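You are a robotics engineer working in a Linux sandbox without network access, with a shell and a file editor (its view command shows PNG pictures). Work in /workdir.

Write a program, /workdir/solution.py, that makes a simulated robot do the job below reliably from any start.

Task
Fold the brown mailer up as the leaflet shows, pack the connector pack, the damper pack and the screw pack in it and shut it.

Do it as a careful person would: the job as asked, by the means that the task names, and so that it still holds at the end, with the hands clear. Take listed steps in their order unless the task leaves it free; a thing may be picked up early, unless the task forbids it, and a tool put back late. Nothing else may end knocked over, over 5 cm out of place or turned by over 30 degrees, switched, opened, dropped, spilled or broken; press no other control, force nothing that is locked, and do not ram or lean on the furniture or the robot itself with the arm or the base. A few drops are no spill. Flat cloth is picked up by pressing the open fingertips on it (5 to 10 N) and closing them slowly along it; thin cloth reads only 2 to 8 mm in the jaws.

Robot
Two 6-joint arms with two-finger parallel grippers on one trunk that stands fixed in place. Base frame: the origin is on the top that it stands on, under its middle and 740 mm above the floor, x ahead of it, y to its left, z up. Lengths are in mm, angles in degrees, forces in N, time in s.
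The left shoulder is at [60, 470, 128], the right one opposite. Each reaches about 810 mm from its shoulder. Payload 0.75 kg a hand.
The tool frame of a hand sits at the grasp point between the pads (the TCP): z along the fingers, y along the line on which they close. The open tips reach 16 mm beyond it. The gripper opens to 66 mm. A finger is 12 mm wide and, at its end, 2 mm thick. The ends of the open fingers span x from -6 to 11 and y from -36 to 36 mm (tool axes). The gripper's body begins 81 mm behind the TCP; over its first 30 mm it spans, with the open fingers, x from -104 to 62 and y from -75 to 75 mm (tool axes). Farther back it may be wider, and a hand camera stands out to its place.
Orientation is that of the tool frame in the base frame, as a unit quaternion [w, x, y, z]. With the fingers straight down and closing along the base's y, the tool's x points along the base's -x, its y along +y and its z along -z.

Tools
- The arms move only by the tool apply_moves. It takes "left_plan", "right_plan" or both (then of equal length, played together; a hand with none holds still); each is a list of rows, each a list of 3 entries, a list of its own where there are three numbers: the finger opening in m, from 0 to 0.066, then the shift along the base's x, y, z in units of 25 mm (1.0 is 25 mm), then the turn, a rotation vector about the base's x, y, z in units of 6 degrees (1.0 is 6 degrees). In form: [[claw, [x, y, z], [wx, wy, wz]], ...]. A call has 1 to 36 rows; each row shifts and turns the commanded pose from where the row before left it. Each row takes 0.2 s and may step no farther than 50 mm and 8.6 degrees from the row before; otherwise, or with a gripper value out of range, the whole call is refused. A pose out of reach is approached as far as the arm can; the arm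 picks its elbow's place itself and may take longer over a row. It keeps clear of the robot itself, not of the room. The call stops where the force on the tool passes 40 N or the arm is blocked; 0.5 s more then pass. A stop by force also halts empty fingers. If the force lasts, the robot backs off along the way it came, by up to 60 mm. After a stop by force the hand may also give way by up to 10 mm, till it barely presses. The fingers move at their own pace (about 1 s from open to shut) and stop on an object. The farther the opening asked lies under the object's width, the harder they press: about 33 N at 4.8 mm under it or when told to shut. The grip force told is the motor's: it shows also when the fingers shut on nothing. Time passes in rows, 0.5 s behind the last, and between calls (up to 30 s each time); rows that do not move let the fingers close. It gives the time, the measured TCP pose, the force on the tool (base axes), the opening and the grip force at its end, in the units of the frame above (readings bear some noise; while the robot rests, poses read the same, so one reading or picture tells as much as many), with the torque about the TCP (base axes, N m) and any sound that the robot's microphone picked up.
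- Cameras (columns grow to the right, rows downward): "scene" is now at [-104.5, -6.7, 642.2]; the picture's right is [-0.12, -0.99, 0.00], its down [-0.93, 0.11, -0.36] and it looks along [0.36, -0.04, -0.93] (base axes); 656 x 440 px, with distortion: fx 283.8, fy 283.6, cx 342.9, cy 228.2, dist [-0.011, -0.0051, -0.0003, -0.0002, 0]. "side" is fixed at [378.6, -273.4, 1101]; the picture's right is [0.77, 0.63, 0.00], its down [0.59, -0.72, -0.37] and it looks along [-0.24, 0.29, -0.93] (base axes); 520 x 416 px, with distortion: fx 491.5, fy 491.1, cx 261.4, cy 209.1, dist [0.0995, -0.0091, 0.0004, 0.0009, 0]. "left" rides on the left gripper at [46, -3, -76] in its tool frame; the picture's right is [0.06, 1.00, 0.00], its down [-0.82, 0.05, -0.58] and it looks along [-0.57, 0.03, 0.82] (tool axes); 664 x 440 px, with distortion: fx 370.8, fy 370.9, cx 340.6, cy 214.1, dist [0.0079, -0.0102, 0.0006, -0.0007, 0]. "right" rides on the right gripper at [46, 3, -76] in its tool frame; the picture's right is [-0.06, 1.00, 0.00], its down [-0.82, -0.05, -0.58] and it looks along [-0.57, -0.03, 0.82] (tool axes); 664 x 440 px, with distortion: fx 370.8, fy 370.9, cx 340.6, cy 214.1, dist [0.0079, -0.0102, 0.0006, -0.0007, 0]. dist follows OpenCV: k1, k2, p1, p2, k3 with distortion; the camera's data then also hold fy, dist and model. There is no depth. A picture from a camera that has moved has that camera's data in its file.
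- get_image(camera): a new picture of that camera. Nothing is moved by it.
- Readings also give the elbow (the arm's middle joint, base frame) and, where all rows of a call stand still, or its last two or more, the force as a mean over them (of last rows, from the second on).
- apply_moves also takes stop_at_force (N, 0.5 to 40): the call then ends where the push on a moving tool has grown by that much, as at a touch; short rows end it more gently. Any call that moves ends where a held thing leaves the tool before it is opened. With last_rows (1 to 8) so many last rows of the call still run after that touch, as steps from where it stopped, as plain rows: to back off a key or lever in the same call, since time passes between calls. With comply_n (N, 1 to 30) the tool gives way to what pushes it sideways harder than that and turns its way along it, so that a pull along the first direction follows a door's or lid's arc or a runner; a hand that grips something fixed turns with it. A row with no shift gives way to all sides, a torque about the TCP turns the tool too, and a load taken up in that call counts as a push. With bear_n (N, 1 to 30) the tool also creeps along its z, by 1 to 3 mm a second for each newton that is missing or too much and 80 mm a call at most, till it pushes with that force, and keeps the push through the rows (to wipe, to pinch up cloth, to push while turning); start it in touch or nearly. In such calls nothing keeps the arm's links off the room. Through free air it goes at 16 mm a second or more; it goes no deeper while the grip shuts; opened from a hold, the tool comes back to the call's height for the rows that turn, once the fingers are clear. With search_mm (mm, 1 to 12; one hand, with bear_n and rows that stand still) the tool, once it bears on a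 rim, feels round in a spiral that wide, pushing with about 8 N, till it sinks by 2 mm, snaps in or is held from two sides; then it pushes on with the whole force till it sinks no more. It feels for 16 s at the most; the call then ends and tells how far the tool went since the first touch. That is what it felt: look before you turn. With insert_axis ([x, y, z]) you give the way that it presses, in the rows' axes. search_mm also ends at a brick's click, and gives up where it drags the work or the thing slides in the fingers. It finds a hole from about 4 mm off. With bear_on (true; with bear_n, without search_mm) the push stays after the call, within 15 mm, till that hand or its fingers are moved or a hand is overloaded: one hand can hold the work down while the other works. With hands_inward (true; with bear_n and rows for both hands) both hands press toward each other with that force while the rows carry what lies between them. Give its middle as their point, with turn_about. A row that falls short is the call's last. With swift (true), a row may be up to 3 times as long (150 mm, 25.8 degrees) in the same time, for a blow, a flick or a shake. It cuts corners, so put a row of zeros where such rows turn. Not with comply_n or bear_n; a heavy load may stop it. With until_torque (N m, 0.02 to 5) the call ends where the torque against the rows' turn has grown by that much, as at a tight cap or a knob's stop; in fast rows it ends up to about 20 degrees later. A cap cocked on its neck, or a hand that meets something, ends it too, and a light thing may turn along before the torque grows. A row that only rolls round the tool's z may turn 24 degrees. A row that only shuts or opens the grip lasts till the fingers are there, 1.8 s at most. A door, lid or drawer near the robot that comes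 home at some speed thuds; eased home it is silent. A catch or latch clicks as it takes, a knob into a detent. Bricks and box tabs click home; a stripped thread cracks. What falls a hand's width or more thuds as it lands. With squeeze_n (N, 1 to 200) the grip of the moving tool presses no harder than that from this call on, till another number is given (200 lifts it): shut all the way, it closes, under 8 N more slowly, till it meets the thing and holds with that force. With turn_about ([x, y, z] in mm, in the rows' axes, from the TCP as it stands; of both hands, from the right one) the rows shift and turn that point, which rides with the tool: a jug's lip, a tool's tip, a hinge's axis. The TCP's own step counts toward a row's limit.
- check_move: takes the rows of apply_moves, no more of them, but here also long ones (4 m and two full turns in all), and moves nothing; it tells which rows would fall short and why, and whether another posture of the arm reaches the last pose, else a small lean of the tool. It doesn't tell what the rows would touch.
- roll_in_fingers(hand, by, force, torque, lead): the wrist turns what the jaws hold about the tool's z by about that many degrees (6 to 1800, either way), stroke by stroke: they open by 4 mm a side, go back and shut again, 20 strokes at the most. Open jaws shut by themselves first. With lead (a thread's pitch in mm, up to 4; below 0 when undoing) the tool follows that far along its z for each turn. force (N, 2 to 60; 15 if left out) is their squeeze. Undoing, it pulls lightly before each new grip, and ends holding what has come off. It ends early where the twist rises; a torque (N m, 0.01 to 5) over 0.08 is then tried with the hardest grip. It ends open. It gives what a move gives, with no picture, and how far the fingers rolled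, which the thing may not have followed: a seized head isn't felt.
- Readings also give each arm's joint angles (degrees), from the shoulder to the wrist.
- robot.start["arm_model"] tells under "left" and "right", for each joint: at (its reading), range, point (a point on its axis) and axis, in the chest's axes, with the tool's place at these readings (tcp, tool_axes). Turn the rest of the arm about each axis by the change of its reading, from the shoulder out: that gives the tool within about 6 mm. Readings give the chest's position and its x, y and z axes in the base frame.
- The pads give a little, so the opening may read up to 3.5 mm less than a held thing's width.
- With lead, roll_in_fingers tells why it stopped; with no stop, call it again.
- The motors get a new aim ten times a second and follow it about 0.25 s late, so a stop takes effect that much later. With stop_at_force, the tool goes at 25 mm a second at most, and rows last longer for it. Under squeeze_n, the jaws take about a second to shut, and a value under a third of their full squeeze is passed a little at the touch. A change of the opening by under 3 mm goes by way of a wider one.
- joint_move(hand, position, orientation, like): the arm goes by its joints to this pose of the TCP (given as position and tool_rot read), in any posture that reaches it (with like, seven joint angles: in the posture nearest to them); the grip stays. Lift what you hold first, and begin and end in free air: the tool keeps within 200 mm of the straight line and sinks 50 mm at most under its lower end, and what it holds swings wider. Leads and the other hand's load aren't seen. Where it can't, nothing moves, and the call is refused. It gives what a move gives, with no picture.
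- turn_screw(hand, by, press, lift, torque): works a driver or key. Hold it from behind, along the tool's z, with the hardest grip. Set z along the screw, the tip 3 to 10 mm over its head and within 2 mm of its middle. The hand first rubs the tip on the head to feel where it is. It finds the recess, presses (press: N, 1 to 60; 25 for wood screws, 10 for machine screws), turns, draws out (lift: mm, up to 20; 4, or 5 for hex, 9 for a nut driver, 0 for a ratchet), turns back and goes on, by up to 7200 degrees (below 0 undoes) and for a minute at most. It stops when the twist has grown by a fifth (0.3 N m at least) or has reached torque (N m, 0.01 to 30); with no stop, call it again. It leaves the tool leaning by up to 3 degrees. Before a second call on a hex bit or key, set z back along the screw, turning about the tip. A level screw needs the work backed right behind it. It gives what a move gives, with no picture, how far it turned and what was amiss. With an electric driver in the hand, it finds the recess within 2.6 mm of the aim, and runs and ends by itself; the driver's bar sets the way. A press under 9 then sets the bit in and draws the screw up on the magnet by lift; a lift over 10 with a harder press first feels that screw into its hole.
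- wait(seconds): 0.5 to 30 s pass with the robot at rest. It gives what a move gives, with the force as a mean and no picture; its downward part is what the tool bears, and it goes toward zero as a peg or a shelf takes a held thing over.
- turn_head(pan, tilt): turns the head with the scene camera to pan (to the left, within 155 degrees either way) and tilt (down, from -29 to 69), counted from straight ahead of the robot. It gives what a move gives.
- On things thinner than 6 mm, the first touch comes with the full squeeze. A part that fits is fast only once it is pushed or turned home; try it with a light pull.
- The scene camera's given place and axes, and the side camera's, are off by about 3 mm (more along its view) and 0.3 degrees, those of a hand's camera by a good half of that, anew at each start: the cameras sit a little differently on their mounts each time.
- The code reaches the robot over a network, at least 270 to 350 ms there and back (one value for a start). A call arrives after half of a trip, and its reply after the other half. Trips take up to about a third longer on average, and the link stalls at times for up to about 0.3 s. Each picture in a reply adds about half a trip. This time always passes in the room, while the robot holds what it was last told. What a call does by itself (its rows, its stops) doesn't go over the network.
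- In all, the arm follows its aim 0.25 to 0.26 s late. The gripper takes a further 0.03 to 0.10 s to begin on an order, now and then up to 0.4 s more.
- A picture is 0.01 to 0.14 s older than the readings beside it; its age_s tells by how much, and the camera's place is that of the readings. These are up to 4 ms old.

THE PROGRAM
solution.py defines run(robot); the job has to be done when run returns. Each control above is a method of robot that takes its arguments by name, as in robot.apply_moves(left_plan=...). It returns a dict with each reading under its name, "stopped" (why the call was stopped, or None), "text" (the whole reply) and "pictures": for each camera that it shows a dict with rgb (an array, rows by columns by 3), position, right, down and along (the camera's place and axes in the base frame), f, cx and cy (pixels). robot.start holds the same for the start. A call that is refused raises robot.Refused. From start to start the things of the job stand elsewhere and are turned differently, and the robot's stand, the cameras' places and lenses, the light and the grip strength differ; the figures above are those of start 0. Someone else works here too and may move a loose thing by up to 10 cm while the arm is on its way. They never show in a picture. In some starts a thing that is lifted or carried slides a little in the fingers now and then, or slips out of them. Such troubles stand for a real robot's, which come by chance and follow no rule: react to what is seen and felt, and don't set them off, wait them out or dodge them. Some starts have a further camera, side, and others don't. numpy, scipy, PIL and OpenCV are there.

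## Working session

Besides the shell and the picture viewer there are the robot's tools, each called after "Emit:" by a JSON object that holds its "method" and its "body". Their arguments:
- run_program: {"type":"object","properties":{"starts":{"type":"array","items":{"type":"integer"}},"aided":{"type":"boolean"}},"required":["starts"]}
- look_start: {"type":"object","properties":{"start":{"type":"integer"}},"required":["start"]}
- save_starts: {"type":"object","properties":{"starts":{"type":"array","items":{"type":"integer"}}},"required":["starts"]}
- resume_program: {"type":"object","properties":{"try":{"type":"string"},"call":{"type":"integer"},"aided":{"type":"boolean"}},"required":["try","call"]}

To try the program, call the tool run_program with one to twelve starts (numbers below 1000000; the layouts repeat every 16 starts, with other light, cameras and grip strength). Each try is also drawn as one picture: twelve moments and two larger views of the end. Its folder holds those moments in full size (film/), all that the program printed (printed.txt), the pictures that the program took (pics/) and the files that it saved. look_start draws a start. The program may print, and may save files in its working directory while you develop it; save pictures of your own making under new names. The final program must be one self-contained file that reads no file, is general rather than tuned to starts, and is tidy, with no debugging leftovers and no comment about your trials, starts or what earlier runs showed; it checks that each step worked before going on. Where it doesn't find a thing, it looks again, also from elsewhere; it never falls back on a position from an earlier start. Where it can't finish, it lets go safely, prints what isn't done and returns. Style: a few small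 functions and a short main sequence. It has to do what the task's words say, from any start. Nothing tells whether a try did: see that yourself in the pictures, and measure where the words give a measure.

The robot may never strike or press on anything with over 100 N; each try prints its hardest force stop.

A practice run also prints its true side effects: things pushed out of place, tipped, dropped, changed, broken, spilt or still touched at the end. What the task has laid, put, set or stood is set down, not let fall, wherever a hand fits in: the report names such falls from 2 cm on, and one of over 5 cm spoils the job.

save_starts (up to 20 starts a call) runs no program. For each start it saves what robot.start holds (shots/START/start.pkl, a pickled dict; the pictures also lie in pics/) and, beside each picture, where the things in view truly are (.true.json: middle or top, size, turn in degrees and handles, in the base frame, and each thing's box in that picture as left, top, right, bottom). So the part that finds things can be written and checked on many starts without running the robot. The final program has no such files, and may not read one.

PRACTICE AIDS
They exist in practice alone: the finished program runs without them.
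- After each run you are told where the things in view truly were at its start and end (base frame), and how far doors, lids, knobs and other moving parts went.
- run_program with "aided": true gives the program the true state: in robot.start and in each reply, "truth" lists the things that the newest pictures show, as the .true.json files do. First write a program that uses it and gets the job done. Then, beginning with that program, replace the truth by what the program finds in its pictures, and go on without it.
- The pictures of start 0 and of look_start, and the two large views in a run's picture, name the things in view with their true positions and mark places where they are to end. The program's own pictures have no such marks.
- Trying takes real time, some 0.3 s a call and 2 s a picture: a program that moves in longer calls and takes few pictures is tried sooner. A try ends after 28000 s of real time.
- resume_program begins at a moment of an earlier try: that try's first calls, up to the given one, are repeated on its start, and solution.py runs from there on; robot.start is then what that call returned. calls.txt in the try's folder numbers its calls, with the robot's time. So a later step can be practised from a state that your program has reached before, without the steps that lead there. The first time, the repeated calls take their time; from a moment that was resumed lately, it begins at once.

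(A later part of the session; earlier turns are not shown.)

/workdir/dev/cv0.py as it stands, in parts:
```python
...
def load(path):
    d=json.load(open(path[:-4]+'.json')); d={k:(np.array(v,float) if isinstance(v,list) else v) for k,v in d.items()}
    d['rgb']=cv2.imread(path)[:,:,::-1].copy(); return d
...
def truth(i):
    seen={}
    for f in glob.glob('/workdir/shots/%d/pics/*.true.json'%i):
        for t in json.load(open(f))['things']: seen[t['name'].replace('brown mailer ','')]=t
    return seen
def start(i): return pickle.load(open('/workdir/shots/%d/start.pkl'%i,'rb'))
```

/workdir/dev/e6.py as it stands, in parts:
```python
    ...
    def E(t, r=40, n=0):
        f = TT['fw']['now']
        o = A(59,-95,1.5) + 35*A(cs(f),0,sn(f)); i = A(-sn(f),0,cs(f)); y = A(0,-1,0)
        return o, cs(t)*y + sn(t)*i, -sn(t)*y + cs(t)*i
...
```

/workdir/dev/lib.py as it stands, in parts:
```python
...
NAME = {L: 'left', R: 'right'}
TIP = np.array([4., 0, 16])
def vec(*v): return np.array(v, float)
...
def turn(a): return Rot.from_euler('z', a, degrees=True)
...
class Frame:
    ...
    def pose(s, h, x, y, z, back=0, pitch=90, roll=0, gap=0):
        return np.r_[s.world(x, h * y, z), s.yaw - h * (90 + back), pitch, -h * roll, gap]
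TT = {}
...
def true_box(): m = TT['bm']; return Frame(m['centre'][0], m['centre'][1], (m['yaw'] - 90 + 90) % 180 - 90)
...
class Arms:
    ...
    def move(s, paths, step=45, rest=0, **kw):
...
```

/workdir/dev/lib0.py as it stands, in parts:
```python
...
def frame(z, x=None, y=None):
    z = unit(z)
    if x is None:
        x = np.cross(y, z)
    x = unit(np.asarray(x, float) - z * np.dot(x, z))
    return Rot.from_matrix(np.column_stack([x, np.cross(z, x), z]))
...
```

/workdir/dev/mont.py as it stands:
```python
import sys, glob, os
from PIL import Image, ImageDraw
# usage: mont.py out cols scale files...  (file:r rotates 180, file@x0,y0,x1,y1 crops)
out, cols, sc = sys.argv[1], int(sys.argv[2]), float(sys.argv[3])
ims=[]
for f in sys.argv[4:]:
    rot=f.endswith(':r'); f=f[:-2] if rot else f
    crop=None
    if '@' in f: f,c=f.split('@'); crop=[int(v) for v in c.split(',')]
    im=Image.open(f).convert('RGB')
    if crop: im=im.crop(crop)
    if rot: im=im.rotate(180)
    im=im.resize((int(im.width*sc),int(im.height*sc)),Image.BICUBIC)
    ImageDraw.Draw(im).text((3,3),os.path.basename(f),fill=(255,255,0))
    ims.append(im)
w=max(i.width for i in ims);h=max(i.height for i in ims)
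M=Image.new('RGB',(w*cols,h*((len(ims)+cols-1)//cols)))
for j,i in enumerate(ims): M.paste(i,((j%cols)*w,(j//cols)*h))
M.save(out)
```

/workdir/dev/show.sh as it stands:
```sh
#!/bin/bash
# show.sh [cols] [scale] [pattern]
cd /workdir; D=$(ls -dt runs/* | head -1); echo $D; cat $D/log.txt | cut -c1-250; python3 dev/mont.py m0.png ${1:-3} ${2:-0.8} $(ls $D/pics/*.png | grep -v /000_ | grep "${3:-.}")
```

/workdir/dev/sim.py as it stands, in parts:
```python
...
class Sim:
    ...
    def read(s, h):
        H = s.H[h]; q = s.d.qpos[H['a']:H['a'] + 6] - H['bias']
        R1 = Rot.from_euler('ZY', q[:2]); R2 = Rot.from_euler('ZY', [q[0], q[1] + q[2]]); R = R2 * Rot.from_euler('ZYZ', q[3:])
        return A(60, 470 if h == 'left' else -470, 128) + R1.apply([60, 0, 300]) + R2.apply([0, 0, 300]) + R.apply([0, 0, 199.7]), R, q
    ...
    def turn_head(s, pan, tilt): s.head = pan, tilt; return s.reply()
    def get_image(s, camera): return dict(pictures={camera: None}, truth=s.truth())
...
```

View /workdir/m0.png

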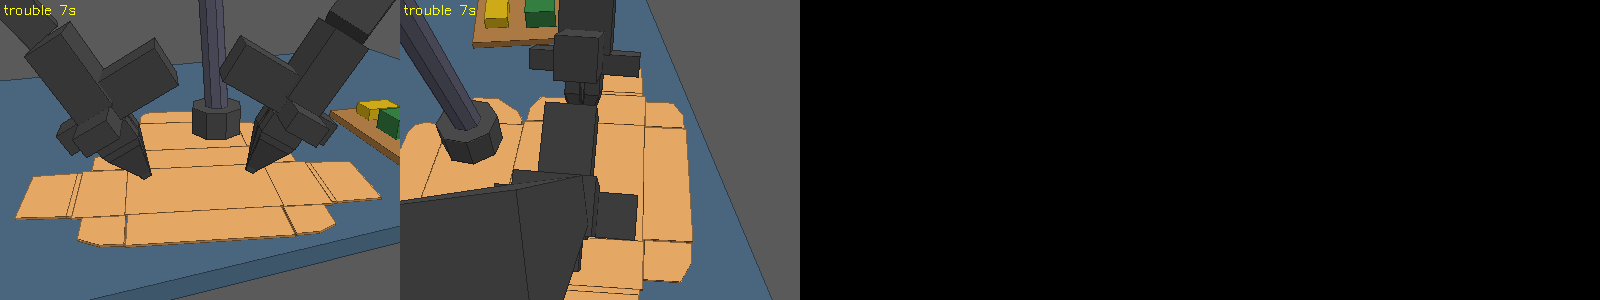

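```bash
cd /workdir; python3 dev/mont.py m0.png 4 0.5 $(for i in $(seq 0 15); do echo shots/$i/pics/000_scene.png; done); python3 - <<'E'
import sys; sys.path.insert(0,'dev')
from cv0 import *
for i in range(16):
    t=truth(i); s=start(i); print(i,t['brown mailer']['centre'][:2],t['brown mailer']['yaw']-90,t['parts board']['centre'][:2],t['parts board']['yaw']-90,list(s['pictures']), np.round(s['left_position']),np.round(s['right_position']), np.round(s['left_tool_rot'],1),np.round(s['right_tool_rot'],1))
print({k:(v if k!='rgb' else 0) for k,v in s['pictures']['scene'].items()}); print([k for k in s])
E
```

```text
0 [172.0, -87.0] -24.0 [104.0, 290.0] 14.0 ['scene', 'right', 'left', 'side'] [316. 483. 231.] [ 396. -469.  203.] [-0.  0.  1.  0.] [-0. -0.  1.  0.]
1 [180.0, -43.0] -24.0 [138.0, 334.0] -3.0 ['scene', 'right', 'left', 'side'] [274. 316. 332.] [ 395. -470.  204.] [-0.  0.  1.  0.] [-0. -0.  1.  0.]
2 [168.0, -78.0] 28.0 [113.0, 255.0] 17.0 ['scene', 'right', 'left', 'side'] [353. 379. 316.] [ 396. -470.  203.] [-0.  0.  1.  0.] [-0.  0.  1. -0.]
3 [179.0, -29.0] -12.0 [123.0, 268.0] 10.0 ['scene', 'right', 'left', 'side'] [311. 373. 273.] [ 395. -471.  203.] [-0.  0.  1.  0.] [-0. -0.  1. -0.]
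4 [181.0, -98.0] 20.0 [133.0, 288.0] 6.0 ['scene', 'right', 'left', 'side'] [372. 408. 311.] [ 396. -470.  203.] [-0.  0.  1.  0.] [-0. -0.  1. -0.]
5 [152.0, -108.0] -20.0 [132.0, 282.0] -4.0 ['scene', 'right', 'left', 'side'] [308. 414. 318.] [ 396. -470.  203.] [-0.  0.  1.  0.] [-0. -0.  1. -0.]
6 [165.0, -93.0] -15.0 [127.0, 284.0] -5.0 ['scene', 'right', 'left', 'side'] [311. 424. 252.] [ 395. -470.  204.] [-0.  0.  1.  0.] [-0.  0.  1. -0.]
7 [183.0, -49.0] 7.0 [127.0, 287.0] -3.0 ['scene', 'right', 'left', 'side'] [291. 379. 331.] [ 396. -470.  203.] [-0.  0.  1.  0.] [-0. -0.  1. -0.]
8 [175.0, -41.0] 23.0 [120.0, 303.0] -6.0 ['scene', 'right', 'left', 'side'] [269. 321. 333.] [ 396. -470.  204.] [-0.  0.  1.  0.] [-0. -0.  1.  0.]
9 [175.0, -96.0] -26.0 [138.0, 306.0] -8.0 ['scene', 'right', 'left', 'side'] [295. 335. 283.] [ 395. -471.  203.] [-0.  0.  1.  0.] [-0. -0.  1. -0.]
10 [165.0, -93.0] -35.0 [155.0, 262.0] -3.0 ['scene', 'right', 'left', 'side'] [351. 374. 306.] [ 395. -469.  204.] [-0.  0.  1.  0.] [-0.  0.  1.  0.]
11 [179.0, -80.0] 20.0 [97.0, 315.0] 0.0 ['scene', 'right', 'left', 'side'] [299. 395. 286.] [ 396. -470.  203.] [-0.  0.  1.  0.] [-0. -0.  1. -0.]
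12 [174.0, -61.0] -23.0 [117.0, 282.0] 32.0 ['scene', 'right', 'left', 'side'] [317. 349. 229.] [ 395. -471.  203.] [-0.  0.  1.  0.] [-0.  0.  1. -0.]
13 [181.0, -66.0] 19.0 [145.0, 280.0] 19.0 ['scene', 'right', 'left', 'side'] [366. 434. 256.] [ 395. -470.  204.] [-0.  0.  1.  0.] [-0.  0.  1. -0.]Traceback (most recent call last):
  File "<stdin>", line 4, in <module>
KeyError: 'parts board'
```

View /workdir/m0.png

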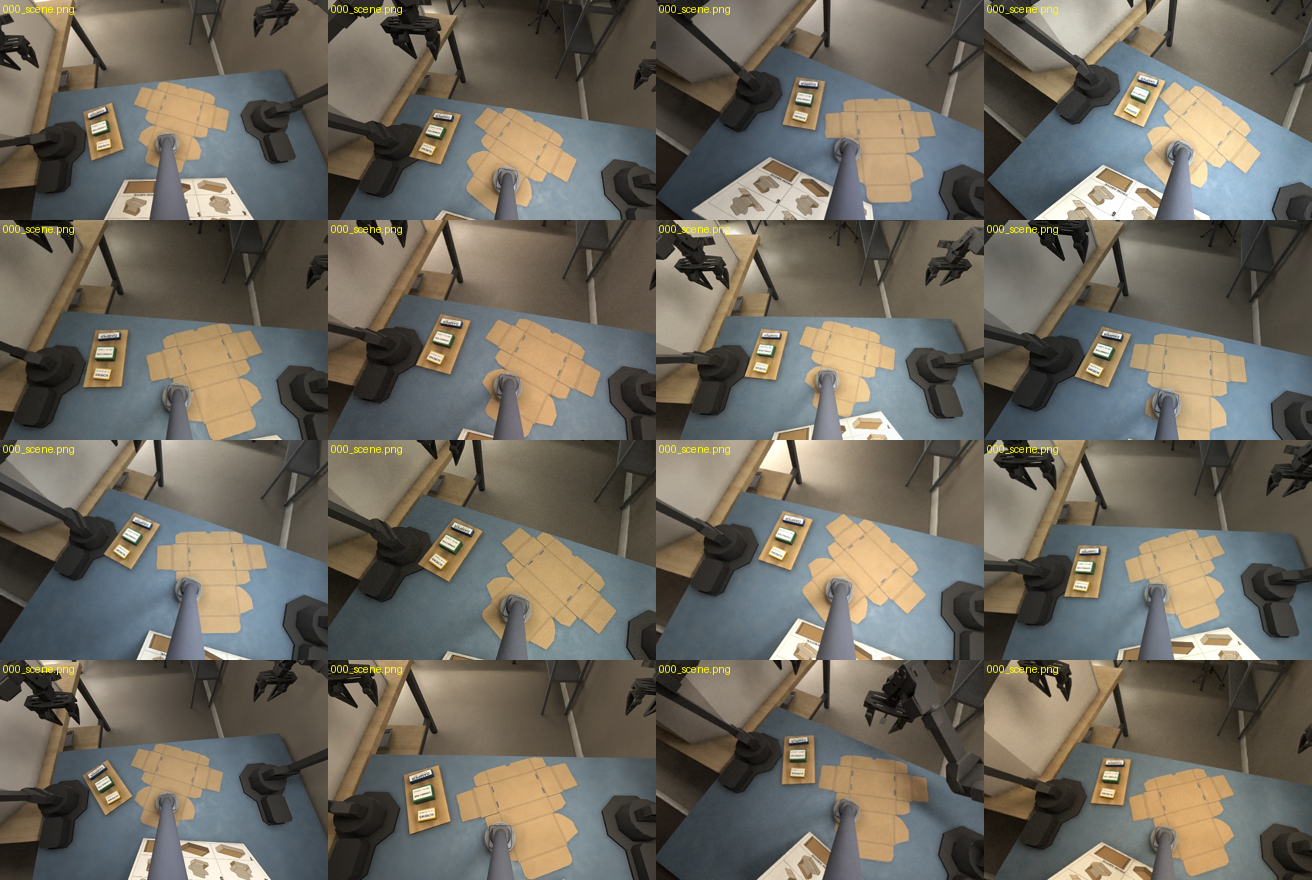

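```bash
cd /workdir; cat > dev/e7.py <<'E'
def run(robot):
    arms = Arms(robot); b = true_box(); f = Frame(b.o[0], b.o[1], 0); out = []
    robot.turn_head(pan=0, tilt=63); out.append(('scene', robot.get_image(camera='scene')['pictures']['scene'], None, None))
    for p in ((-30,90,130,0,90,90),(0,150,120,0,90,0),(0,150,100,0,70,0),(30,170,130,0,105,0),(-30,100,110,0,55,90),(100,100,110,0,70,-60),(120,100,100,45,70,0),(60,150,80,35,40,90),(40,120,160,0,25,130),(20,90,50,0,90,90),(-30,90,130,0,90,90)):
        arms.move({h: f.pose(h, *p, 66) for h in NAME}, rest=2)
        for h in NAME: out.append((h, robot.get_image(camera=NAME[h])['pictures'][NAME[h]], {k: v for k, v in arms.now.items() if k != 'pictures'}, p))
    pickle.dump((out, TT['bm']), open('cal.pkl', 'wb'))
E
cat dev/lib.py dev/e7.py > solution.py
```

```text
(no output)
```

Emit:
{"method": "run_program", "body": {"starts": [7,22,27], "aided": true}}

```text
start 7: the program ran to its end; ended at 49 s after 35 calls; force stops 0; side effects: none; picture: runs/014_start7/film.png
truly, at the start (base frame, mm): brown mailer middle [183.0, -49.0, 2.0], turned 97.0 degrees; connector pack middle [130.0, 287.0, 28.0], turned 86.0 degrees; brown mailer inside top [179.0, -49.0, 3.0], turned 97.0 degrees; damper pack middle [209.0, 284.0, 23.0], turned 91.0 degrees; screw pack middle [51.0, 291.0, 22.0], turned 81.0 degrees; brown mailer left inner wall middle [207.0, -246.0, 2.0], turned to 0.0 degrees (shut 90.0, open 0.0); parts board middle [127.0, 287.0, 6.0], turned 87.0 degrees; brown mailer left wall top middle [203.0, -212.0, 2.0], turned to 0.0 degrees (shut 90.0, open 0.0); brown mailer left front ear middle [286.0, -158.0, 2.0], turned to -0.0 degrees (shut 90.0, open 0.0); brown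 mailer left outer wall middle [198.0, -178.0, 2.0], turned to -0.0 degrees (shut 90.0, open 0.0); brown mailer right inner wall middle [159.0, 149.0, 2.0], turned to 0.0 degrees (shut 90.0, open 0.0); brown mailer right wall top middle [163.0, 115.0, 2.0], turned to 0.0 degrees (shut 90.0, open 0.0); brown mailer right front ear middle [257.0, 82.0, 2.0], turned to -0.0 degrees (shut 90.0, open 0.0)
truly, at the end (base frame, mm): brown mailer middle [183.0, -49.0, 2.0], turned 97.0 degrees; connector pack middle [130.0, 287.0, 28.0], turned 86.0 degrees; brown mailer inside top [179.0, -49.0, 3.0], turned 97.0 degrees; damper pack middle [209.0, 284.0, 23.0], turned 91.0 degrees; screw pack middle [51.0, 291.0, 22.0], turned 81.0 degrees; brown mailer right outer wall middle [167.0, 80.0, 2.0], turned to -0.0 degrees (shut 90.0, open 0.0); brown mailer right wall top middle [163.0, 115.0, 2.0], turned to 0.0 degrees (shut 90.0, open 0.0); brown mailer right back ear middle [80.0, 61.0, 2.0], turned to 0.0 degrees (shut 90.0, open 0.0); brown mailer left back ear middle [109.0, -180.0, 2.0], turned to 0.0 degrees (shut 90.0, open 0.0); brown mailer left outer wall middle [198.0, -178.0, 2.0], turned to -0.0 degrees (shut 90.0, open 0.0); brown mailer left wall top middle [203.0, -212.0, 2.0], turned to 0.0 degrees (shut 90.0, open 0.0); brown mailer back wall middle [93.0, -60.0, 2.0], turned to -0.0 degrees (shut 90.0, open 0.0); brown mailer right front ear middle [257.0, 82.0, 2.0], turned to -0.0 degrees (shut 90.0, open 0.0); brown mailer right inner wall middle [159.0, 149.0, 2.0], turned to 0.0 degrees (shut 90.0, open 0.0); brown mailer left inner wall middle [207.0, -246.0, 2.0], turned to 0.0 degrees (shut 90.0, open 0.0); brown mailer front wall middle [272.0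, -38.0, 2.0], turned to 0.0 degrees (shut 90.0, open 0.0)
truly, parts that move: brown mailer left inner wall turns from 90 (shut) to 0 (open) degrees: 0 at the start, 0 to 0 on the way, 0 at the end; brown mailer left wall top turns from 90 (shut) to 0 (open) degrees: 0 at the start, 0 to 0 on the way, 0 at the end; brown mailer left front ear turns from 90 (shut) to 0 (open) degrees: -0 at the start, -0 to -0 on the way, -0 at the end; brown mailer left outer wall turns from 90 (shut) to 0 (open) degrees: -0 at the start, -0 to -0 on the way, -0 at the end; brown mailer right inner wall turns from 90 (shut) to 0 (open) degrees: 0 at the start, 0 to 0 on the way, 0 at the end; brown mailer right wall top turns from 90 (shut) to 0 (open) degrees: 0 at the start, 0 to 0 on the way, 0 at the end; brown mailer right front ear turns from 90 (shut) to 0 (open) degrees: -0 at the start, -0 to -0 on the way, -0 at the end; brown mailer right outer wall turns from 90 (shut) to 0 (open) degrees: -0 at the start, -0 to -0 on the way, -0 at the end

start 22: the program ran to its end; ended at 46 s after 35 calls; force stops 0; side effects: none; picture: runs/014_start22/film.png
truly, at the start (base frame, mm): brown mailer middle [165.0, -93.0, 2.0], turned 75.0 degrees; connector pack middle [130.0, 284.0, 28.0], turned 84.0 degrees; brown mailer inside top [161.0, -92.0, 3.0], turned 75.0 degrees; damper pack middle [209.0, 277.0, 23.0], turned 89.0 degrees; screw pack middle [52.0, 291.0, 22.0], turned 79.0 degrees; brown mailer left front ear middle [219.0, -234.0, 2.0], turned to -0.0 degrees (shut 90.0, open 0.0); parts board middle [127.0, 284.0, 6.0], turned 85.0 degrees; brown mailer left inner wall middle [112.0, -285.0, 2.0], turned to 0.0 degrees (shut 90.0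, open 0.0); brown mailer left wall top middle [121.0, -252.0, 2.0], turned to 0.0 degrees (shut 90.0, open 0.0); brown mailer left outer wall middle [130.0, -219.0, 2.0], turned to -0.0 degrees (shut 90.0, open 0.0); brown mailer front wall middle [252.0, -117.0, 2.0], turned to 0.0 degrees (shut 90.0, open 0.0); brown mailer right inner wall middle [218.0, 99.0, 2.0], turned to 0.0 degrees (shut 90.0, open 0.0)
truly, at the end (base frame, mm): brown mailer middle [165.0, -93.0, 2.0], turned 75.0 degrees; connector pack middle [130.0, 284.0, 28.0], turned 84.0 degrees; brown mailer inside top [161.0, -92.0, 3.0], turned 75.0 degrees; damper pack middle [209.0, 277.0, 23.0], turned 89.0 degrees; screw pack middle [52.0, 291.0, 22.0], turned 79.0 degrees; brown mailer right back ear middle [111.0, 47.0, 2.0], turned to 0.0 degrees (shut 90.0, open 0.0); brown mailer left outer wall middle [130.0, -219.0, 2.0], turned to -0.0 degrees (shut 90.0, open 0.0); brown mailer right outer wall middle [200.0, 32.0, 2.0], turned to -0.0 degrees (shut 90.0, open 0.0); brown mailer left wall top middle [121.0, -252.0, 2.0], turned to 0.0 degrees (shut 90.0, open 0.0); brown mailer back wall middle [78.0, -69.0, 2.0], turned to -0.0 degrees (shut 90.0, open 0.0); brown mailer right wall top middle [209.0, 66.0, 2.0], turned to 0.0 degrees (shut 90.0, open 0.0); brown mailer left back ear middle [47.0, -186.0, 2.0], turned to 0.0 degrees (shut 90.0, open 0.0); brown mailer left front ear middle [219.0, -234.0, 2.0], turned to -0.0 degrees (shut 90.0, open 0.0); brown mailer left inner wall middle [112.0, -285.0, 2.0], turned to 0.0 degrees (shut 90.0, open 0.0); brown mailer right inner wall middle [218.0, 99.0, 2.0], turned to 0.0 degrees (shut 90.0, open 0.0); brown mailer right lid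 wing middle [21.0, 61.0, 2.0], turned to 0.0 degrees (shut 90.0, open 0.0)
truly, parts that move: brown mailer left front ear turns from 90 (shut) to 0 (open) degrees: -0 at the start, -0 to -0 on the way, -0 at the end; brown mailer left inner wall turns from 90 (shut) to 0 (open) degrees: 0 at the start, 0 to 0 on the way, 0 at the end; brown mailer left wall top turns from 90 (shut) to 0 (open) degrees: 0 at the start, 0 to 0 on the way, 0 at the end; brown mailer left outer wall turns from 90 (shut) to 0 (open) degrees: -0 at the start, -0 to -0 on the way, -0 at the end; brown mailer front wall turns from 90 (shut) to 0 (open) degrees: 0 at the start, 0 to 0 on the way, 0 at the end; brown mailer right inner wall turns from 90 (shut) to 0 (open) degrees: 0 at the start, 0 to 0 on the way, 0 at the end; brown mailer right back ear turns from 90 (shut) to 0 (open) degrees: 0 at the start, 0 to 0 on the way, 0 at the end; brown mailer right outer wall turns from 90 (shut) to 0 (open) degrees: -0 at the start, -0 to -0 on the way, -0 at the end

start 27: the program ran to its end; ended at 46 s after 35 calls; force stops 0; side effects: none; picture: runs/014_start27/film.png
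truly, at the start (base frame, mm): brown mailer middle [179.0, -80.0, 2.0], turned 110.0 degrees; connector pack middle [100.0, 315.0, 28.0], turned 89.0 degrees; brown mailer inside top [175.0, -81.0, 3.0], turned 110.0 degrees; damper pack middle [179.0, 315.0, 23.0], turned 94.0 degrees; screw pack middle [21.0, 314.0, 22.0], turned 84.0 degrees; brown mailer left inner wall middle [248.0, -267.0, 2.0], turned to 0.0 degrees (shut 90.0, open 0.0); brown mailer left wall top middle [236.0, -234.0, 2.0], turned to 0.0 degrees (shut 90.0, open 0.0); brown mailer left outer wall middle [224.0, -202.0, 2.0], turned to -0.0 degrees (shut 90.0, open 0.0); brown mailer left front ear middle [304.0, -163.0, 2.0], turned to -0.0 degrees (shut 90.0, open 0.0); brown mailer left back ear middle [137.0, -224.0, 2.0], turned to 0.0 degrees (shut 90.0, open 0.0); parts board middle [97.0, 315.0, 6.0], turned 90.0 degrees
truly, at the end (base frame, mm): brown mailer middle [179.0, -80.0, 2.0], turned 110.0 degrees; connector pack middle [100.0, 315.0, 28.0], turned 89.0 degrees; brown mailer inside top [175.0, -81.0, 3.0], turned 110.0 degrees; damper pack middle [179.0, 315.0, 23.0], turned 94.0 degrees; screw pack middle [21.0, 314.0, 22.0], turned 84.0 degrees; brown mailer right outer wall middle [134.0, 42.0, 2.0], turned to -0.0 degrees (shut 90.0, open 0.0); brown mailer right wall top middle [122.0, 75.0, 2.0], turned to 0.0 degrees (shut 90.0, open 0.0); brown mailer left back ear middle [137.0, -224.0, 2.0], turned to 0.0 degrees (shut 90.0, open 0.0); brown mailer right front ear middle [220.0, 65.0, 2.0], turned to -0.0 degrees (shut 90.0, open 0.0); brown mailer left outer wall middle [224.0, -202.0, 2.0], turned to -0.0 degrees (shut 90.0, open 0.0); brown mailer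 back wall middle [94.0, -111.0, 2.0], turned to -0.0 degrees (shut 90.0, open 0.0); brown mailer right back ear middle [53.0, 3.0, 2.0], turned to 0.0 degrees (shut 90.0, open 0.0); brown mailer right inner wall middle [110.0, 107.0, 2.0], turned to 0.0 degrees (shut 90.0, open 0.0); brown mailer left wall top middle [236.0, -234.0, 2.0], turned to 0.0 degrees (shut 90.0, open 0.0); brown mailer front wall middle [263.0, -48.0, 2.0], turned to 0.0 degrees (shut 90.0, open 0.0); brown mailer left lid wing middle [48.0, -246.0, 2.0], turned to 0.0 degrees (shut 90.0, open 0.0)
truly, parts that move: brown mailer left inner wall turns from 90 (shut) to 0 (open) degrees: 0 at the start, 0 to 0 on the way, 0 at the end; brown mailer left wall top turns from 90 (shut) to 0 (open) degrees: 0 at the start, 0 to 0 on the way, 0 at the end; brown mailer left outer wall turns from 90 (shut) to 0 (open) degrees: -0 at the start, -0 to -0 on the way, -0 at the end; brown mailer left front ear turns from 90 (shut) to 0 (open) degrees: -0 at the start, -0 to -0 on the way, -0 at the end; brown mailer left back ear turns from 90 (shut) to 0 (open) degrees: 0 at the start, 0 to 0 on the way, 0 at the end; brown mailer right outer wall turns from 90 (shut) to 0 (open) degrees: -0 at the start, -0 to -0 on the way, -0 at the end; brown mailer right wall top turns from 90 (shut) to 0 (open) degrees: 0 at the start, 0 to 0 on the way, 0 at the end; brown mailer right front ear turns from 90 (shut) to 0 (open) degrees: -0 at the start, -0 to -0 on the way, -0 at the end
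```

```bash
cd /workdir; ls -lt --time-style=full-iso runs/*/cal.pkl; bash dev/show.sh 4 0.5 right | head -14
```

```text
-rw-r--r-- 1 agent agent 20221923 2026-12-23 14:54:11.707559744 +0000 runs/014_start7/cal.pkl
-rw-r--r-- 1 agent agent 20221722 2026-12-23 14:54:06.775559966 +0000 runs/014_start27/cal.pkl
-rw-r--r-- 1 agent agent 20221903 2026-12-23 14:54:05.203560036 +0000 runs/014_start22/cal.pkl
runs/014_start7
6 l(-20 97 126) e(-2 4 -4) F(-1 4 -1) g66 r(-42 -88 128) e(-1 -3 -2) F(-1 -2 0) g66 | box=183,-49,2/7/0
10 l(19 150 112) e(0 1 -8) F(1 -4 -0) g66 r(-17 -149 121) e(2 -0 1) F(1 3 -0) g66 | 
13 l(17 151 93) e(-2 2 -7) F(1 -4 -1) g66 r(-18 -150 99) e(1 -1 -1) F(1 2 0) g66 | 
17 l(50 167 128) e(-1 2 -2) F(-1 2 -0) g66 r(9 -175 131) e(-0 -2 1) F(-1 -2 -0) g66 | 
22 l(-17 105 103) e(0 2 -7) F(1 -2 -1) g66 r(-39 -96 110) e(3 0 -0) F(1 2 1) g66 | 
28 l(107 90 105) e(-4 2 -5) F(-2 3 0) g66 r(84 -112 110) e(-3 -1 -0) F(-2 -2 -1) g66 | 
31 l(128 88 96) e(-3 3 -4) F(-2 4 -1) g66 r(105 -116 99) e(-2 -2 -1) F(-2 -3 -1) g66 | 
36 l(77 143 73) e(-1 1 -7) F(2 -3 -1) g66 r(41 -156 80) e(0 0 0) F(2 2 -1) g66 | 
40 l(53 115 154) e(-1 0 -6) F(2 -2 -1) g66 r(27 -125 160) e(2 -1 0) F(3 1 -0) g66 | 
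45 l(29 91 46) e(-2 4 -4) F(-1 3 1) g66 r(8 -96 50) e(-1 -4 0) F(-1 -2 -1) g66 | 
48 l(-17 93 116) e(1 0 -14) F(0 -1 -1) g66 r(-40 -89 126) e(1 -3 -4) F(0 1 -2) g66 | 
```

View /workdir/m0.png

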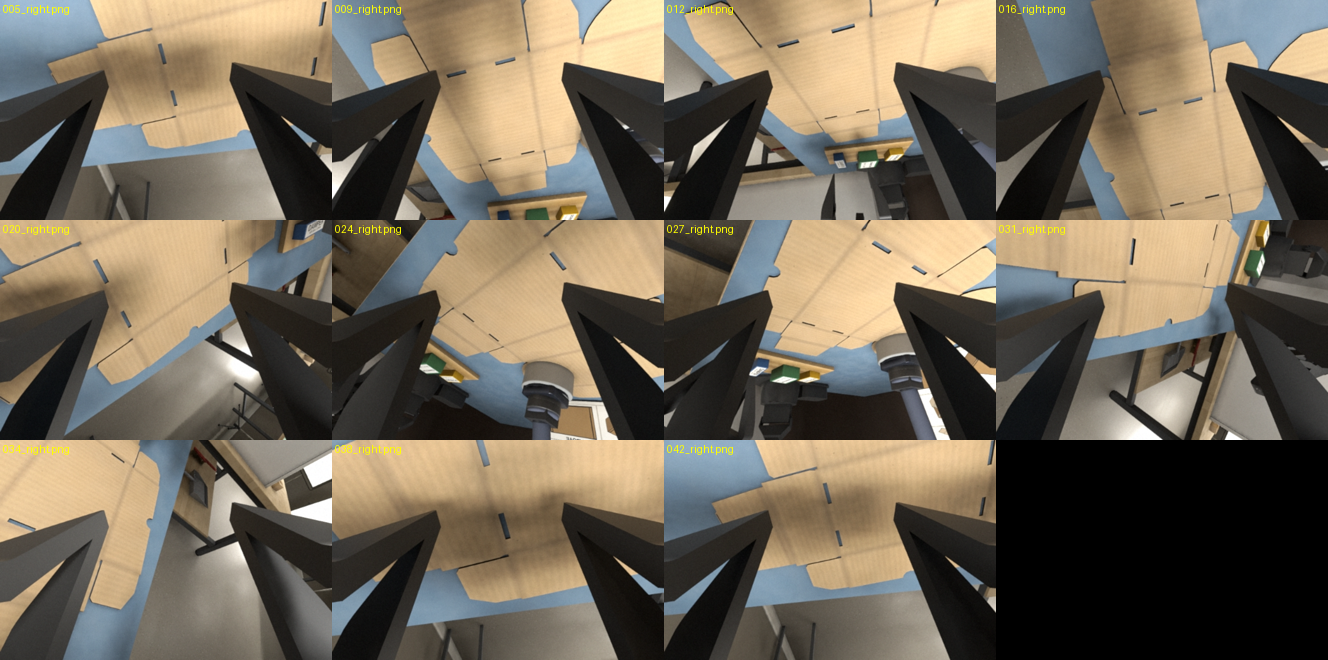

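```bash
cd /workdir; cat > dev/vis.py <<'E'
def blank():
    """name: (parent, point on the crease, its axis, outline), all on the flat blank."""
    def both(half): return half + [(x, -y) for x, y in half[::-1]]
    panels = {'base': (None, None, None, both([(-59.2, 98.2), (59.2, 98.2)])),
              'front': ('base', (59.2, 0), (0, -1), both([(59.2, 95), (121.5, 95), (121.5, 11), (114, 8), (110.5, 1)])),
              'back': ('base', (-59.2, 0), (0, 1), both([(-122, 95), (-59.2, 95)])),
              'lid': ('back', (-122, 0), (0, 1), both([(-235, 87), (-122, 87)])),
              'tuck': ('lid', (-235, 0), (0, 1), both([(-291, 62), (-285, 75), (-272, 81), (-235, 81)]))}
    ear = [(61.1, 95), (61.1, 149), (104, 149), (118, 124), (119, 95)]
    for h in NAME:
        for name, parent, y, outline in (
                ('front ear', 'front', 95, ear), ('back ear', 'back', 95, [(-x, y) for x, y in ear[::-1]]),
                ('outer', 'base', 98.2, [(-60, 98.2), (-60, 161.4), (60, 161.4), (60, 98.2)]),
                ('top', ('outer', h), 161.4, [(-56, 161.4), (-56, 168.2), (56, 168.2), (56, 161.4)]),
                ('inner', ('top', h), 168.2, [(-56, 168.2), (-53, 229.5), (53, 229.5), (56, 168.2)]),
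                ('wing', 'lid', 87, [(-229, 87), (-210, 140), (-172, 140), (-152, 130), (-135, 113), (-126, 97), (-125, 87)])):
            panels[name, h] = (parent, (0, h * y), (h, 0), [(x, h * y) for x, y in outline[::h]])
    return panels
PANELS = blank()
SLOTS = [[(a, c), (b, c), (b, d), (a, d)] for a, b in ((19, 43.5), (-43.5, -19)) for c, d in ((88.7, 94.3), (-94.3, -88.7))]

def folded(angles):
    """Each panel's turn and shift in the box frame."""
    place = {'base': (Rot.identity(), vec(0, 0, 1.5))}
    for name, (parent, at, axis, _) in PANELS.items():
        if parent:
            r, t = place[parent]; at = vec(*at, 0)
            bent = r * Rot.from_rotvec(vec(*axis, 0) * angles.get(name, 0), degrees=True)
            place[name] = (bent, t + r.apply(at) - bent.apply(at))
    return place

class View:
    def __init__(s, pic):
        s.rgb = np.asarray(pic['rgb'], np.float32); s.at = vec(*pic['position'])
        s.axes = np.array([pic['right'], pic['down'], pic['along']], float)
        s.focal, s.middle = vec(pic['f'], pic.get('fy', pic['f'])), vec(pic['cx'], pic['cy'])
        s.dist = vec(*pic.get('dist', [0] * 5))
    def pixels(s, points):
        p = (points - s.at) @ s.axes.T
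        x, y = np.moveaxis(np.clip(p[..., :2] / np.maximum(p[..., 2:], 5), -1.7, 1.7), -1, 0)
        k1, k2, p1, p2, k3 = s.dist; r = np.minimum(x * x + y * y, 2.5); k = 1 + k1 * r + k2 * r * r + k3 * r ** 3
        return np.stack([x * k + 2 * p1 * x * y + p2 * (r + 2 * x * x), y * k + p1 * (r + 2 * y * y) + 2 * p2 * x * y], -1) * s.focal + s.middle
    def shows(s, px, margin=2):
        return np.all((px > margin) & (px < vec(*s.rgb.shape[1::-1]) - 1 - margin), -1)

def sample(image, px):
    px = np.asarray(px, np.float32)
    return cv2.remap(image, px.reshape(len(px), -1, 2), None, cv2.INTER_LINEAR, borderMode=cv2.BORDER_REPLICATE).reshape(px.shape[:-1] + image.shape[2:])

def along(outline, gap=5):
    """Points along a clockwise outline and the outward normals there."""
    pts, out = [], []
    for a, b in zip(outline, outline[1:] + outline[:1]):
        a, d = vec(*a, 0), vec(*b, 0) - vec(*a, 0); n = max(1, int(np.linalg.norm(d) / gap))
        pts += [a + d * (i + .5) / n for i in range(n)]; out += [vec(-d[1], d[0], 0) / np.linalg.norm(d)] * n
    return np.array(pts), np.array(out)
E
cat > /tmp/cal.py <<'E'
import os,sys; os.chdir('/workdir/dev')
exec(open('lib.py').read()+open('vis.py').read())
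from scipy.optimize import least_squares
P,N=[np.vstack(x) for x in zip(*[along(p[3]) for p in PANELS.values()])]
keep=np.array([not any(cv2.pointPolygonTest(np.float32(q[3]),tuple((p+k*n)[:2]),False)>=0 for q in PANELS.values() for k in (1,5)) for p,n in zip(P,N)])
P,N=P[keep],N[keep]; n0=len(P)
for sl in SLOTS:
    p,n=along(sl,4); P=np.vstack([P,p]); N=np.vstack([N,n])
P[:,2]=3
def fit(v,box,tip,R0,cam=True):
    G=cv2.GaussianBlur(v.rgb[...,0]-.6*v.rgb[...,2],(0,0),.8); x=np.zeros(6)
    dark=cv2.dilate(cv2.morphologyEx((v.rgb.max(2)<75).astype('uint8'),cv2.MORPH_OPEN,np.ones((11,11))),np.ones((11,11))).astype('float32')
    W=turn(box.yaw).apply(P)+box.o; T=turn(box.yaw).apply(np.cross(N,[0,0,1])); NW=turn(box.yaw).apply(N)
    def mv(x,W): return Rot.from_rotvec(x[3:],degrees=True).inv().apply(W-tip-x[:3])+tip
    for rad in ((40,30,20,12,8,5,3,3) if cam else (8,5,3,3)):
        px=v.pixels(mv(x,W)); t=v.pixels(mv(x,W+T))-px; n=np.c_[t[:,1],-t[:,0]]; n/=np.linalg.norm(n,axis=1)[:,None]+1e-9; n*=np.sign(((v.pixels(mv(x,W+NW))-px)*n).sum(1))[:,None]
        k=np.arange(-rad,rad+.1,.5); pr=sample(G,px[:,None]+n[:,None]*k[:,None]); g=pr[:,:-4]-pr[:,4:]; i=g.argmax(1); hit=px+n*k[i+2][:,None]
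        ok=v.shows(px)&v.shows(hit)&(g.max(1)>12)&(sample(dark,hit)<.1)&(sample(dark,px)<.1)&((np.arange(len(P))<n0)|(rad<9))
        f=lambda x: np.r_[((v.pixels(mv(x,W[ok]))-hit[ok])*n[ok]).sum(1),x/vec(5,5,5,3,3,3)*rad/4]
        r=least_squares(f,x,loss='cauchy',f_scale=rad/4); x=r.x
    im=v.rgb[...,::-1].astype('uint8').copy()
    for p in v.pixels(mv(x,W[ok])): cv2.circle(im,tuple(np.round(p).astype(int)),2,(0,0,255),-1)
    return x,ok.sum(),np.median(abs(r.fun)),im
ims=[]
for run in sys.argv[1:]:
    out,m=pickle.load(open('../runs/%s/cal.pkl'%run,'rb')); box=Frame(*m['centre'][:2],m['yaw']-90); print(run)
    print('scene',fit(View(out[0][1]),box,box.o,None,False)[:3])
    for hh in (1,-1):
      for h,pic,now,p in out[1:]:
        if h!=hh: continue
        R0=Rot.from_quat(np.roll(now[NAME[h]+'_tool_rot'],-1)); tip=vec(*now[NAME[h]+'_position'])+R0.apply(TIP)
        x,n,e,im=fit(View(pic),box,tip,R0); ims.append(cv2.resize(im,None,fx=.33,fy=.33,interpolation=cv2.INTER_AREA))
        print(NAME[h][0],'w',x[:3],x[3:],'tool',R0.inv().apply(x[:3]),R0.inv().apply(x[3:]),n,'%.1f'%e,np.round(now[NAME[h]+'_joint angles'][4:]))
cv2.imwrite('../m0.png',np.vstack([np.hstack(ims[i:i+6]) for i in range(0,18,6)]))
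E
python3 /tmp/cal.py 014_start7 014_start22
```

```text
014_start7
scene (array([-2.6, -2.4,  0.8, -0.7, -0.1,  0.2]), np.int64(358), np.float64(0.0382516581363982))
l w [-5.9 -5.8  5.7] [-1.1  1.4  3.2] tool [ 5.8 -5.7 -5.8] [ 1.1  1.5 -3.1] 108 0.5 [-0. 80. 78.]
l w [-5.6 -4.2  4.7] [-1.5  1.1  3.3] tool [-4.1 -5.6 -4.7] [ 1.1 -1.5 -3.3] 235 0.5 [  0.  74. -19.]
l w [-3.6 -3.1  5.9] [-1.6  1.8  3.5] tool [-4.9 -3.7 -4.5] [ 0.5 -1.6 -3.9] 193 0.4 [ 11.  47. -29.]
l w [-5.8 -4.3  2.8] [-1.6  0.5  3.1] tool [-3.5 -5.8 -3.8] [ 1.3 -1.6 -2.8] 154 0.5 [ -5.  92. -21.]
l w [-2.4 -2.8  7.9] [-1.4  2.5  3.2] tool [ 2.4 -6.7 -5.1] [ 1.4  0.2 -4.1] 134 0.4 [19. 30. 58.]
l w [-2.5 -2.6  5.9] [-1.7  1.4  3.4] tool [-4.4  2.6 -4.6] [-1.4 -1.1 -3.7] 170 0.1 [ 13.  56. -98.]
l w [-2.4 -2.9  5.8] [-1.2  1.   3.3] tool [-5.5  0.3 -4.1] [-1.3 -1.6 -3.1] 178 0.1 [ 21.  75. -89.]
l w [ 1.9 -3.2  6.2] [0.  1.7 3.3] tool [-3.3 -5.8 -2.8] [ 1.  -1.6 -3.1] 159 0.1 [ 59.  63. -29.]
l w [3.3 0.  6.4] [-0.8  3.   2.7] tool [ 1.2 -6.6 -2.8] [ 1.3 -0.4 -3.9] 123 0.1 [99. 34. 10.]
l w [-5.2 -5.   2.5] [-1.4  0.4  3.3] tool [ 5.2 -4.9 -2.6] [ 1.4  0.5 -3.3] 38 0.2 [-0. 68. 72.]
l w [-4.9 -5.5  6.2] [-1.1  1.8  3.3] tool [ 4.9 -5.3 -6.4] [ 1.1  1.9 -3.2] 93 0.5 [-0. 80. 77.]
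r w [-13.1   6.2   2.4] [ 3.1  4.4 -3. ] tool [13.1  6.2 -2.7] [-3.1  4.5  3. ] 135 0.5 [-1. 74. 74.]
r w [-14.3   7.2   1.4] [ 3.6  3.8 -3.3] tool [-7.3 14.3 -1.3] [-3.8 -3.7  3.2] 207 0.5 [  0.  72. -25.]
r w [-7.9  8.8  6.6] [ 3.8  3.2 -4. ] tool [-10.5   8.   -3.2] [-1.7 -3.9  4.8] 176 0.2 [ 14.  49. -40.]
r w [-16.    6.5  -2.5] [ 3.8  3.6 -3. ] tool [-6.9 16.   0.9] [-4.2 -3.8  2. ] 166 0.4 [ -6.  86. -25.]
r w [-0.7  6.6  9.5] [ 3.3  3.6 -4.2] tool [ 0.7 10.7 -4.2] [-3.3  0.7  5.6] 135 0.3 [26. 33. 46.]
r w [-4.9  5.9  5.8] [ 4.4  2.5 -3.8] tool [-8.1 -4.  -3.3] [ 3.3 -3.3  4.3] 156 0.1 [  17.   55. -110.]
r w [-5.1  7.9  6.5] [ 4.5  2.2 -3.7] tool [-10.9  -1.9  -2.8] [ 2.8 -4.8  2.8] 186 0.0 [  22.   73. -100.]
r w [ 9.6  9.1 10.3] [ 3.4  0.7 -5.4] tool [-13.    9.3  -5.1] [-3.3 -5.   2.4] 161 0.0 [ 54.  70. -38.]
r w [13.6 -0.7 13.1] [ 3.5  1.5 -5.1] tool [-2.8 17.5 -6.3] [-5.2 -0.7  3.6] 109 0.4 [85. 49. 14.]
r w [-9.6  7.2  3.3] [ 3.6  4.1 -3.7] tool [ 9.7  7.1 -3.4] [-3.5  4.1  3.7] 62 0.4 [-0. 60. 67.]
r w [-13.    6.3   1.5] [ 3.   4.2 -3.1] tool [13.   6.2 -1.7] [-3.   4.2  3. ] 130 0.5 [-0. 75. 74.]
014_start22
scene (array([ 4.4, -4.2, -5.4, -0.2, -0.1,  0.4]), np.int64(368), np.float64(0.040145288818872915))
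l w [-2.2 -0.8 -0.7] [-0.2  1.5  2.1] tool [ 2.2 -0.8  0.7] [ 0.2  1.5 -2. ] 113 0.1 [-0. 84. 81.]
l w [-4.4 -1.6 -0.2] [-0.2  1.3  2.2] tool [-1.6 -4.4  0.2] [ 1.4 -0.3 -2.2] 221 0.5 [  0.  77. -14.]
l w [-3.1 -2.3  0.3] [-0.3  1.6  2.4] tool [-2.2 -3.1  0.5] [ 0.7 -0.3 -2.7] 183 0.0 [  8.  48. -22.]
l w [-4.8 -0.7 -0.9] [-0.2  1.3  2.1] tool [-0.9 -4.8  0.7] [ 1.8 -0.3 -1.7] 141 0.5 [ -4.  97. -17.]
l w [ 0.4 -2.1  0.7] [-0.3  1.9  2.3] tool [-0.4 -2.2  0.6] [ 0.3  0.4 -3. ] 138 0.1 [14. 30. 68.]
l w [-3.4 -0.2  0.3] [-0.6  1.4  2.2] tool [-3.1 -1.5 -0.2] [-0.3 -0.9 -2.5] 169 0.1 [ 12.  58. -92.]
l w [-4.1 -0.6  1.8] [-0.5  1.3  2. ] tool [-3.7 -2.5 -0.5] [-0.1 -1.4 -2. ] 194 0.0 [ 20.  77. -83.]
l w [ 1.4 -3.9  3.6] [-0.7  1.5  2.1] tool [-3.4 -4.4 -0.5] [ 1.5 -1.  -2. ] 153 0.1 [ 61.  59. -25.]
l w [ 3.  -1.3  2.8] [-1.   1.7  2. ] tool [-0.3 -4.3 -0.1] [ 1.5 -0.2 -2.4] 114 0.1 [105.  28.   9.]
l w [-1.8 -0.4  0.3] [-0.5  1.7  2.3] tool [ 1.8 -0.4 -0.3] [ 0.5  1.7 -2.3] 73 0.3 [-0. 72. 75.]
l w [-2.4 -0.5 -0.3] [-0.3  1.5  2.1] tool [ 2.4 -0.5  0.3] [ 0.3  1.6 -2. ] 104 0.4 [-0. 84. 81.]
r w [ 3.3  0.4 -2.4] [0.8 1.1 1.4] tool [-3.2  0.5  2.4] [-0.8  1.1 -1.4] 95 0.2 [-1. 74. 75.]
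r w [-0.6  4.1 -3.5] [0.7 0.6 1.5] tool [-4.1  0.6  3.5] [-0.6 -0.7 -1.5] 208 0.5 [  0.  72. -25.]
r w [ 0.2  4.9 -1.6] [ 0.7 -0.1  1.2] tool [-4.  -0.2  3.1] [-0.3 -0.7 -1.2] 194 0.1 [ 15.  52. -42.]
r w [-1.2  3.6 -4.6] [0.8 0.8 1.5] tool [-4.6  1.2  3.5] [-0.4 -0.7 -1.7] 148 0.5 [ -6.  85. -26.]
r w [ 4.8  1.1 -1.5] [ 0.8 -0.3  0.8] tool [-4.8  0.1  1.9] [-0.8  0.2 -0.8] 135 0.2 [25. 36. 47.]
r w [-3.1  3.8 -1.8] [ 0.6 -0.4  1. ] tool [-4.2 -1.   3. ] [ 0.5 -0.3 -1.1] 200 0.5 [  18.   54. -114.]
r w [-3.1  4.4 -0.5] [ 0.9 -0.4  1.1] tool [-4.8 -0.9  2.4] [ 0.5 -0.4 -1.3] 157 0.1 [  22.   71. -104.]
r w [ 3.5  5.1 -2.1] [ 1.  -1.   0.3] tool [-5.8 -0.1  3.1] [-0.3 -0.6 -1.3] 166 0.0 [ 51.  73. -43.]
r w [ 5.5 -0.1 -3.2] [ 0.3 -1.1 -0.2] tool [-6.   1.3  1.3] [-0.7 -0.3 -0.9] 130 0.1 [78. 58. 15.]
r w [ 2.7  0.3 -2.9] [0.8 0.6 1.2] tool [-2.7  0.4  2.9] [-0.8  0.6 -1.2] 56 0.3 [-1. 58. 67.]
r w [ 2.6  0.3 -2.7] [0.7 0.9 1.4] tool [-2.6  0.3  2.7] [-0.7  0.8 -1.4] 94 0.1 [-1. 73. 75.]
```

View /workdir/m0.png

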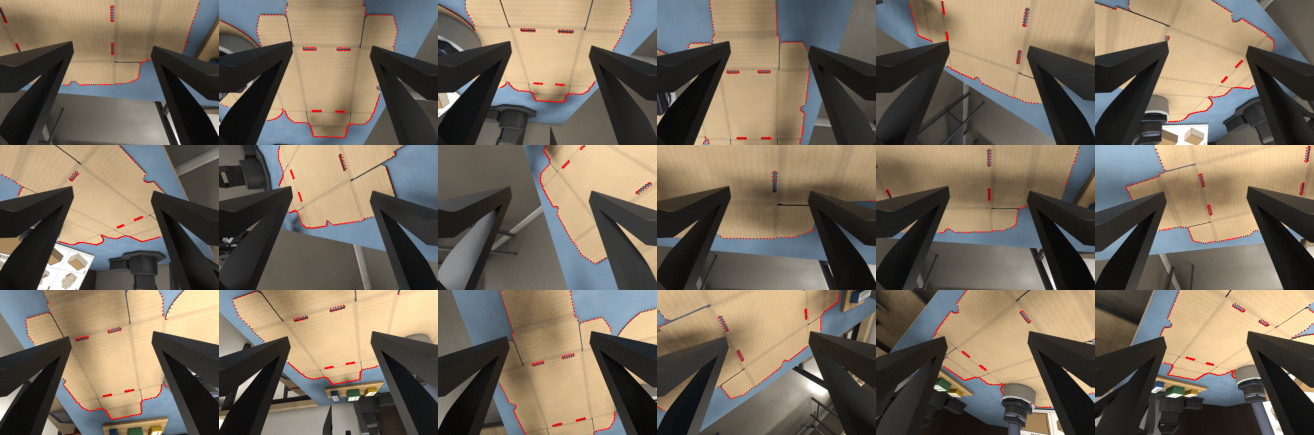

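```bash
cd /workdir; cat > /tmp/cal2.py <<'E'
src=open('/tmp/cal.py').read(); exec(src[:src.index('ims=[]')])
def fk(h,q):
    R1=Rot.from_euler('ZY',q[:2],degrees=True); R2=Rot.from_euler('ZY',[q[0],q[1]+q[2]],degrees=True); Rr=R2*Rot.from_euler('ZYZ',q[3:],degrees=True)
    return vec(60,470*h,128)+R1.apply([60,0,300])+R2.apply([0,0,300])+Rr.apply(TIP+[0,0,199.7]),Rr
for run in sys.argv[1:]:
    out,m=pickle.load(open('../runs/%s/cal.pkl'%run,'rb')); box=Frame(*m['centre'][:2],m['yaw']-90); print(run)
    D=[]
    for h,pic,now,p in out[1:]:
        R0=Rot.from_quat(np.roll(now[NAME[h]+'_tool_rot'],-1)); tip=vec(*now[NAME[h]+'_position'])+R0.apply(TIP)
        q=np.delete(now[NAME[h]+'_joint angles'],2)*vec(-h,1,1,-h,1,-h)
        D.append((h,q,tip,R0,fit(View(pic),box,tip,R0)[0]))
    print('fk check',np.abs([fk(h,q)[0]-t for h,q,t,_,_ in D]).max(0))
    def res(x):
        r=[]
        for h,q,tip,R0,e in D:
            o=x[3:15] if h>0 else x[15:]
            p0,r0=fk(h,q); p1,r1=fk(h,q+o[:6]); p1=p1+r1.apply(o[6:9]); r1=r1*Rot.from_rotvec(o[9:],degrees=True)
            p1=box.o+turn(x[2]).apply(p1-box.o)+vec(*x[:2],0); r1=turn(x[2])*r1
            r.append(np.r_[p1-p0-e[:3],((r1*r0.inv()).as_rotvec(degrees=True)-e[3:])*4])
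        return np.r_[np.ravel(r),x/np.r_[.4,.4,.4,np.tile([3]*6+[2]*3+[.3]*3,2)]*.5]
    r=least_squares(res,np.zeros(27)); print(r.x[:3],'\n',r.x[3:15],'\n',r.x[15:]); E=r.fun[:132].reshape(-1,6); print('rms',np.sqrt((E**2).mean(0)),'max',abs(E).max(0))
print(np.hstack([E[0::2],E[1::2]]))
E
python3 /tmp/cal2.py 014_start22 014_start27 014_start7
```

```text
014_start22
fk check [0.6 0.8 0.5]
[-0.4  0.3  0.6] 
 [ 0.4 -0.1 -0.1 -1.5  0.2 -0.9 -1.1 -0.3  1.8  0.   0.1 -0. ] 
 [-0.3 -0.4  0.6  0.8 -0.7 -1.4 -3.6  0.3  2.2 -0.1  0.2 -0. ]
rms [0.3 0.2 0.4 0.3 0.4 0.2] max [0.8 0.4 0.9 0.6 1.2 0.4]
014_start27
fk check [0.7 0.6 0.8]
[-0.3 -0.8 -0.3] 
 [-0.3  0.7 -0.9  0.8  0.8 -3.2 -1.2 -0.2  0.9 -0.1  0.  -0. ] 
 [-0.4  0.   0.1  0.8 -0.1  2.2  0.1  0.3 -0.9  0.  -0.1  0. ]
rms [0.3 0.3 0.4 0.3 0.3 0.3] max [0.9 0.6 0.8 0.7 0.9 0.7]
014_start7
fk check [0.7 0.7 0.6]
[-1.5 -1.1 -0.1] 
 [ 0.2 -0.5  0.1 -1.6 -0.7 -2.6  0.9 -0.9 -1.6 -0.1  0.  -0. ] 
 [-1.1 -0.9  0.5  5.3 -1.3  0.2  0.1  1.7  1.5 -0.   0.1 -0. ]
rms [0.4 0.7 1.1 0.5 1.  0.5] max [1.  1.4 2.5 0.9 2.5 1.3]
[[-0.   0.7 -0.9 -0.6 -0.6 -0.2 -0.   0.4 -0.4 -0.3  0.2  0.5]
 [-0.2  0.6 -0.3  0.2 -0.2 -0.1 -0.  -0.5 -0.1 -0.5  0.4  0.5]
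 [-0.2  0.1 -0.6  0.6 -0.4  0.   0.2 -1.2 -1.5 -0.4 -0.1  0.2]
 [-0.1  0.4  0.6  0.5 -0.6 -0.2  0.3 -0.4  1.1 -0.5  0.8  0.7]
 [ 0.6 -0.6 -0.9  0.6 -0.2  0.3  0.2 -0.5 -1.4 -0.  -0.8 -0.3]
 [ 0.4 -0.2  0.1  0.2  0.5 -0.2  0.5  0.4  0.9 -0.9 -0.2 -0.1]
 [ 0.5 -1.   0.8  0.5  0.4 -0.1  0.5  1.3  2.3 -0.4 -0.6  0. ]
 [ 0.4 -0.7  1.   0.4 -0.1  0.2 -0.5  1.4  1.9 -0.6 -0.2 -0.7]
 [ 0.4  0.4 -0.4  0.3 -0.2  0.3  0.5  0.7 -0.8 -0.7  0.7 -1. ]
 [ 0.2 -1.   2.5  0.3  2.5  0.5 -0.1  0.7 -0.7 -0.6 -2.1 -1.3]
 [-1.   0.3 -1.4 -0.8 -2.2 -0.6 -0.   0.5  0.6  0.2  1.1  0.6]]
```

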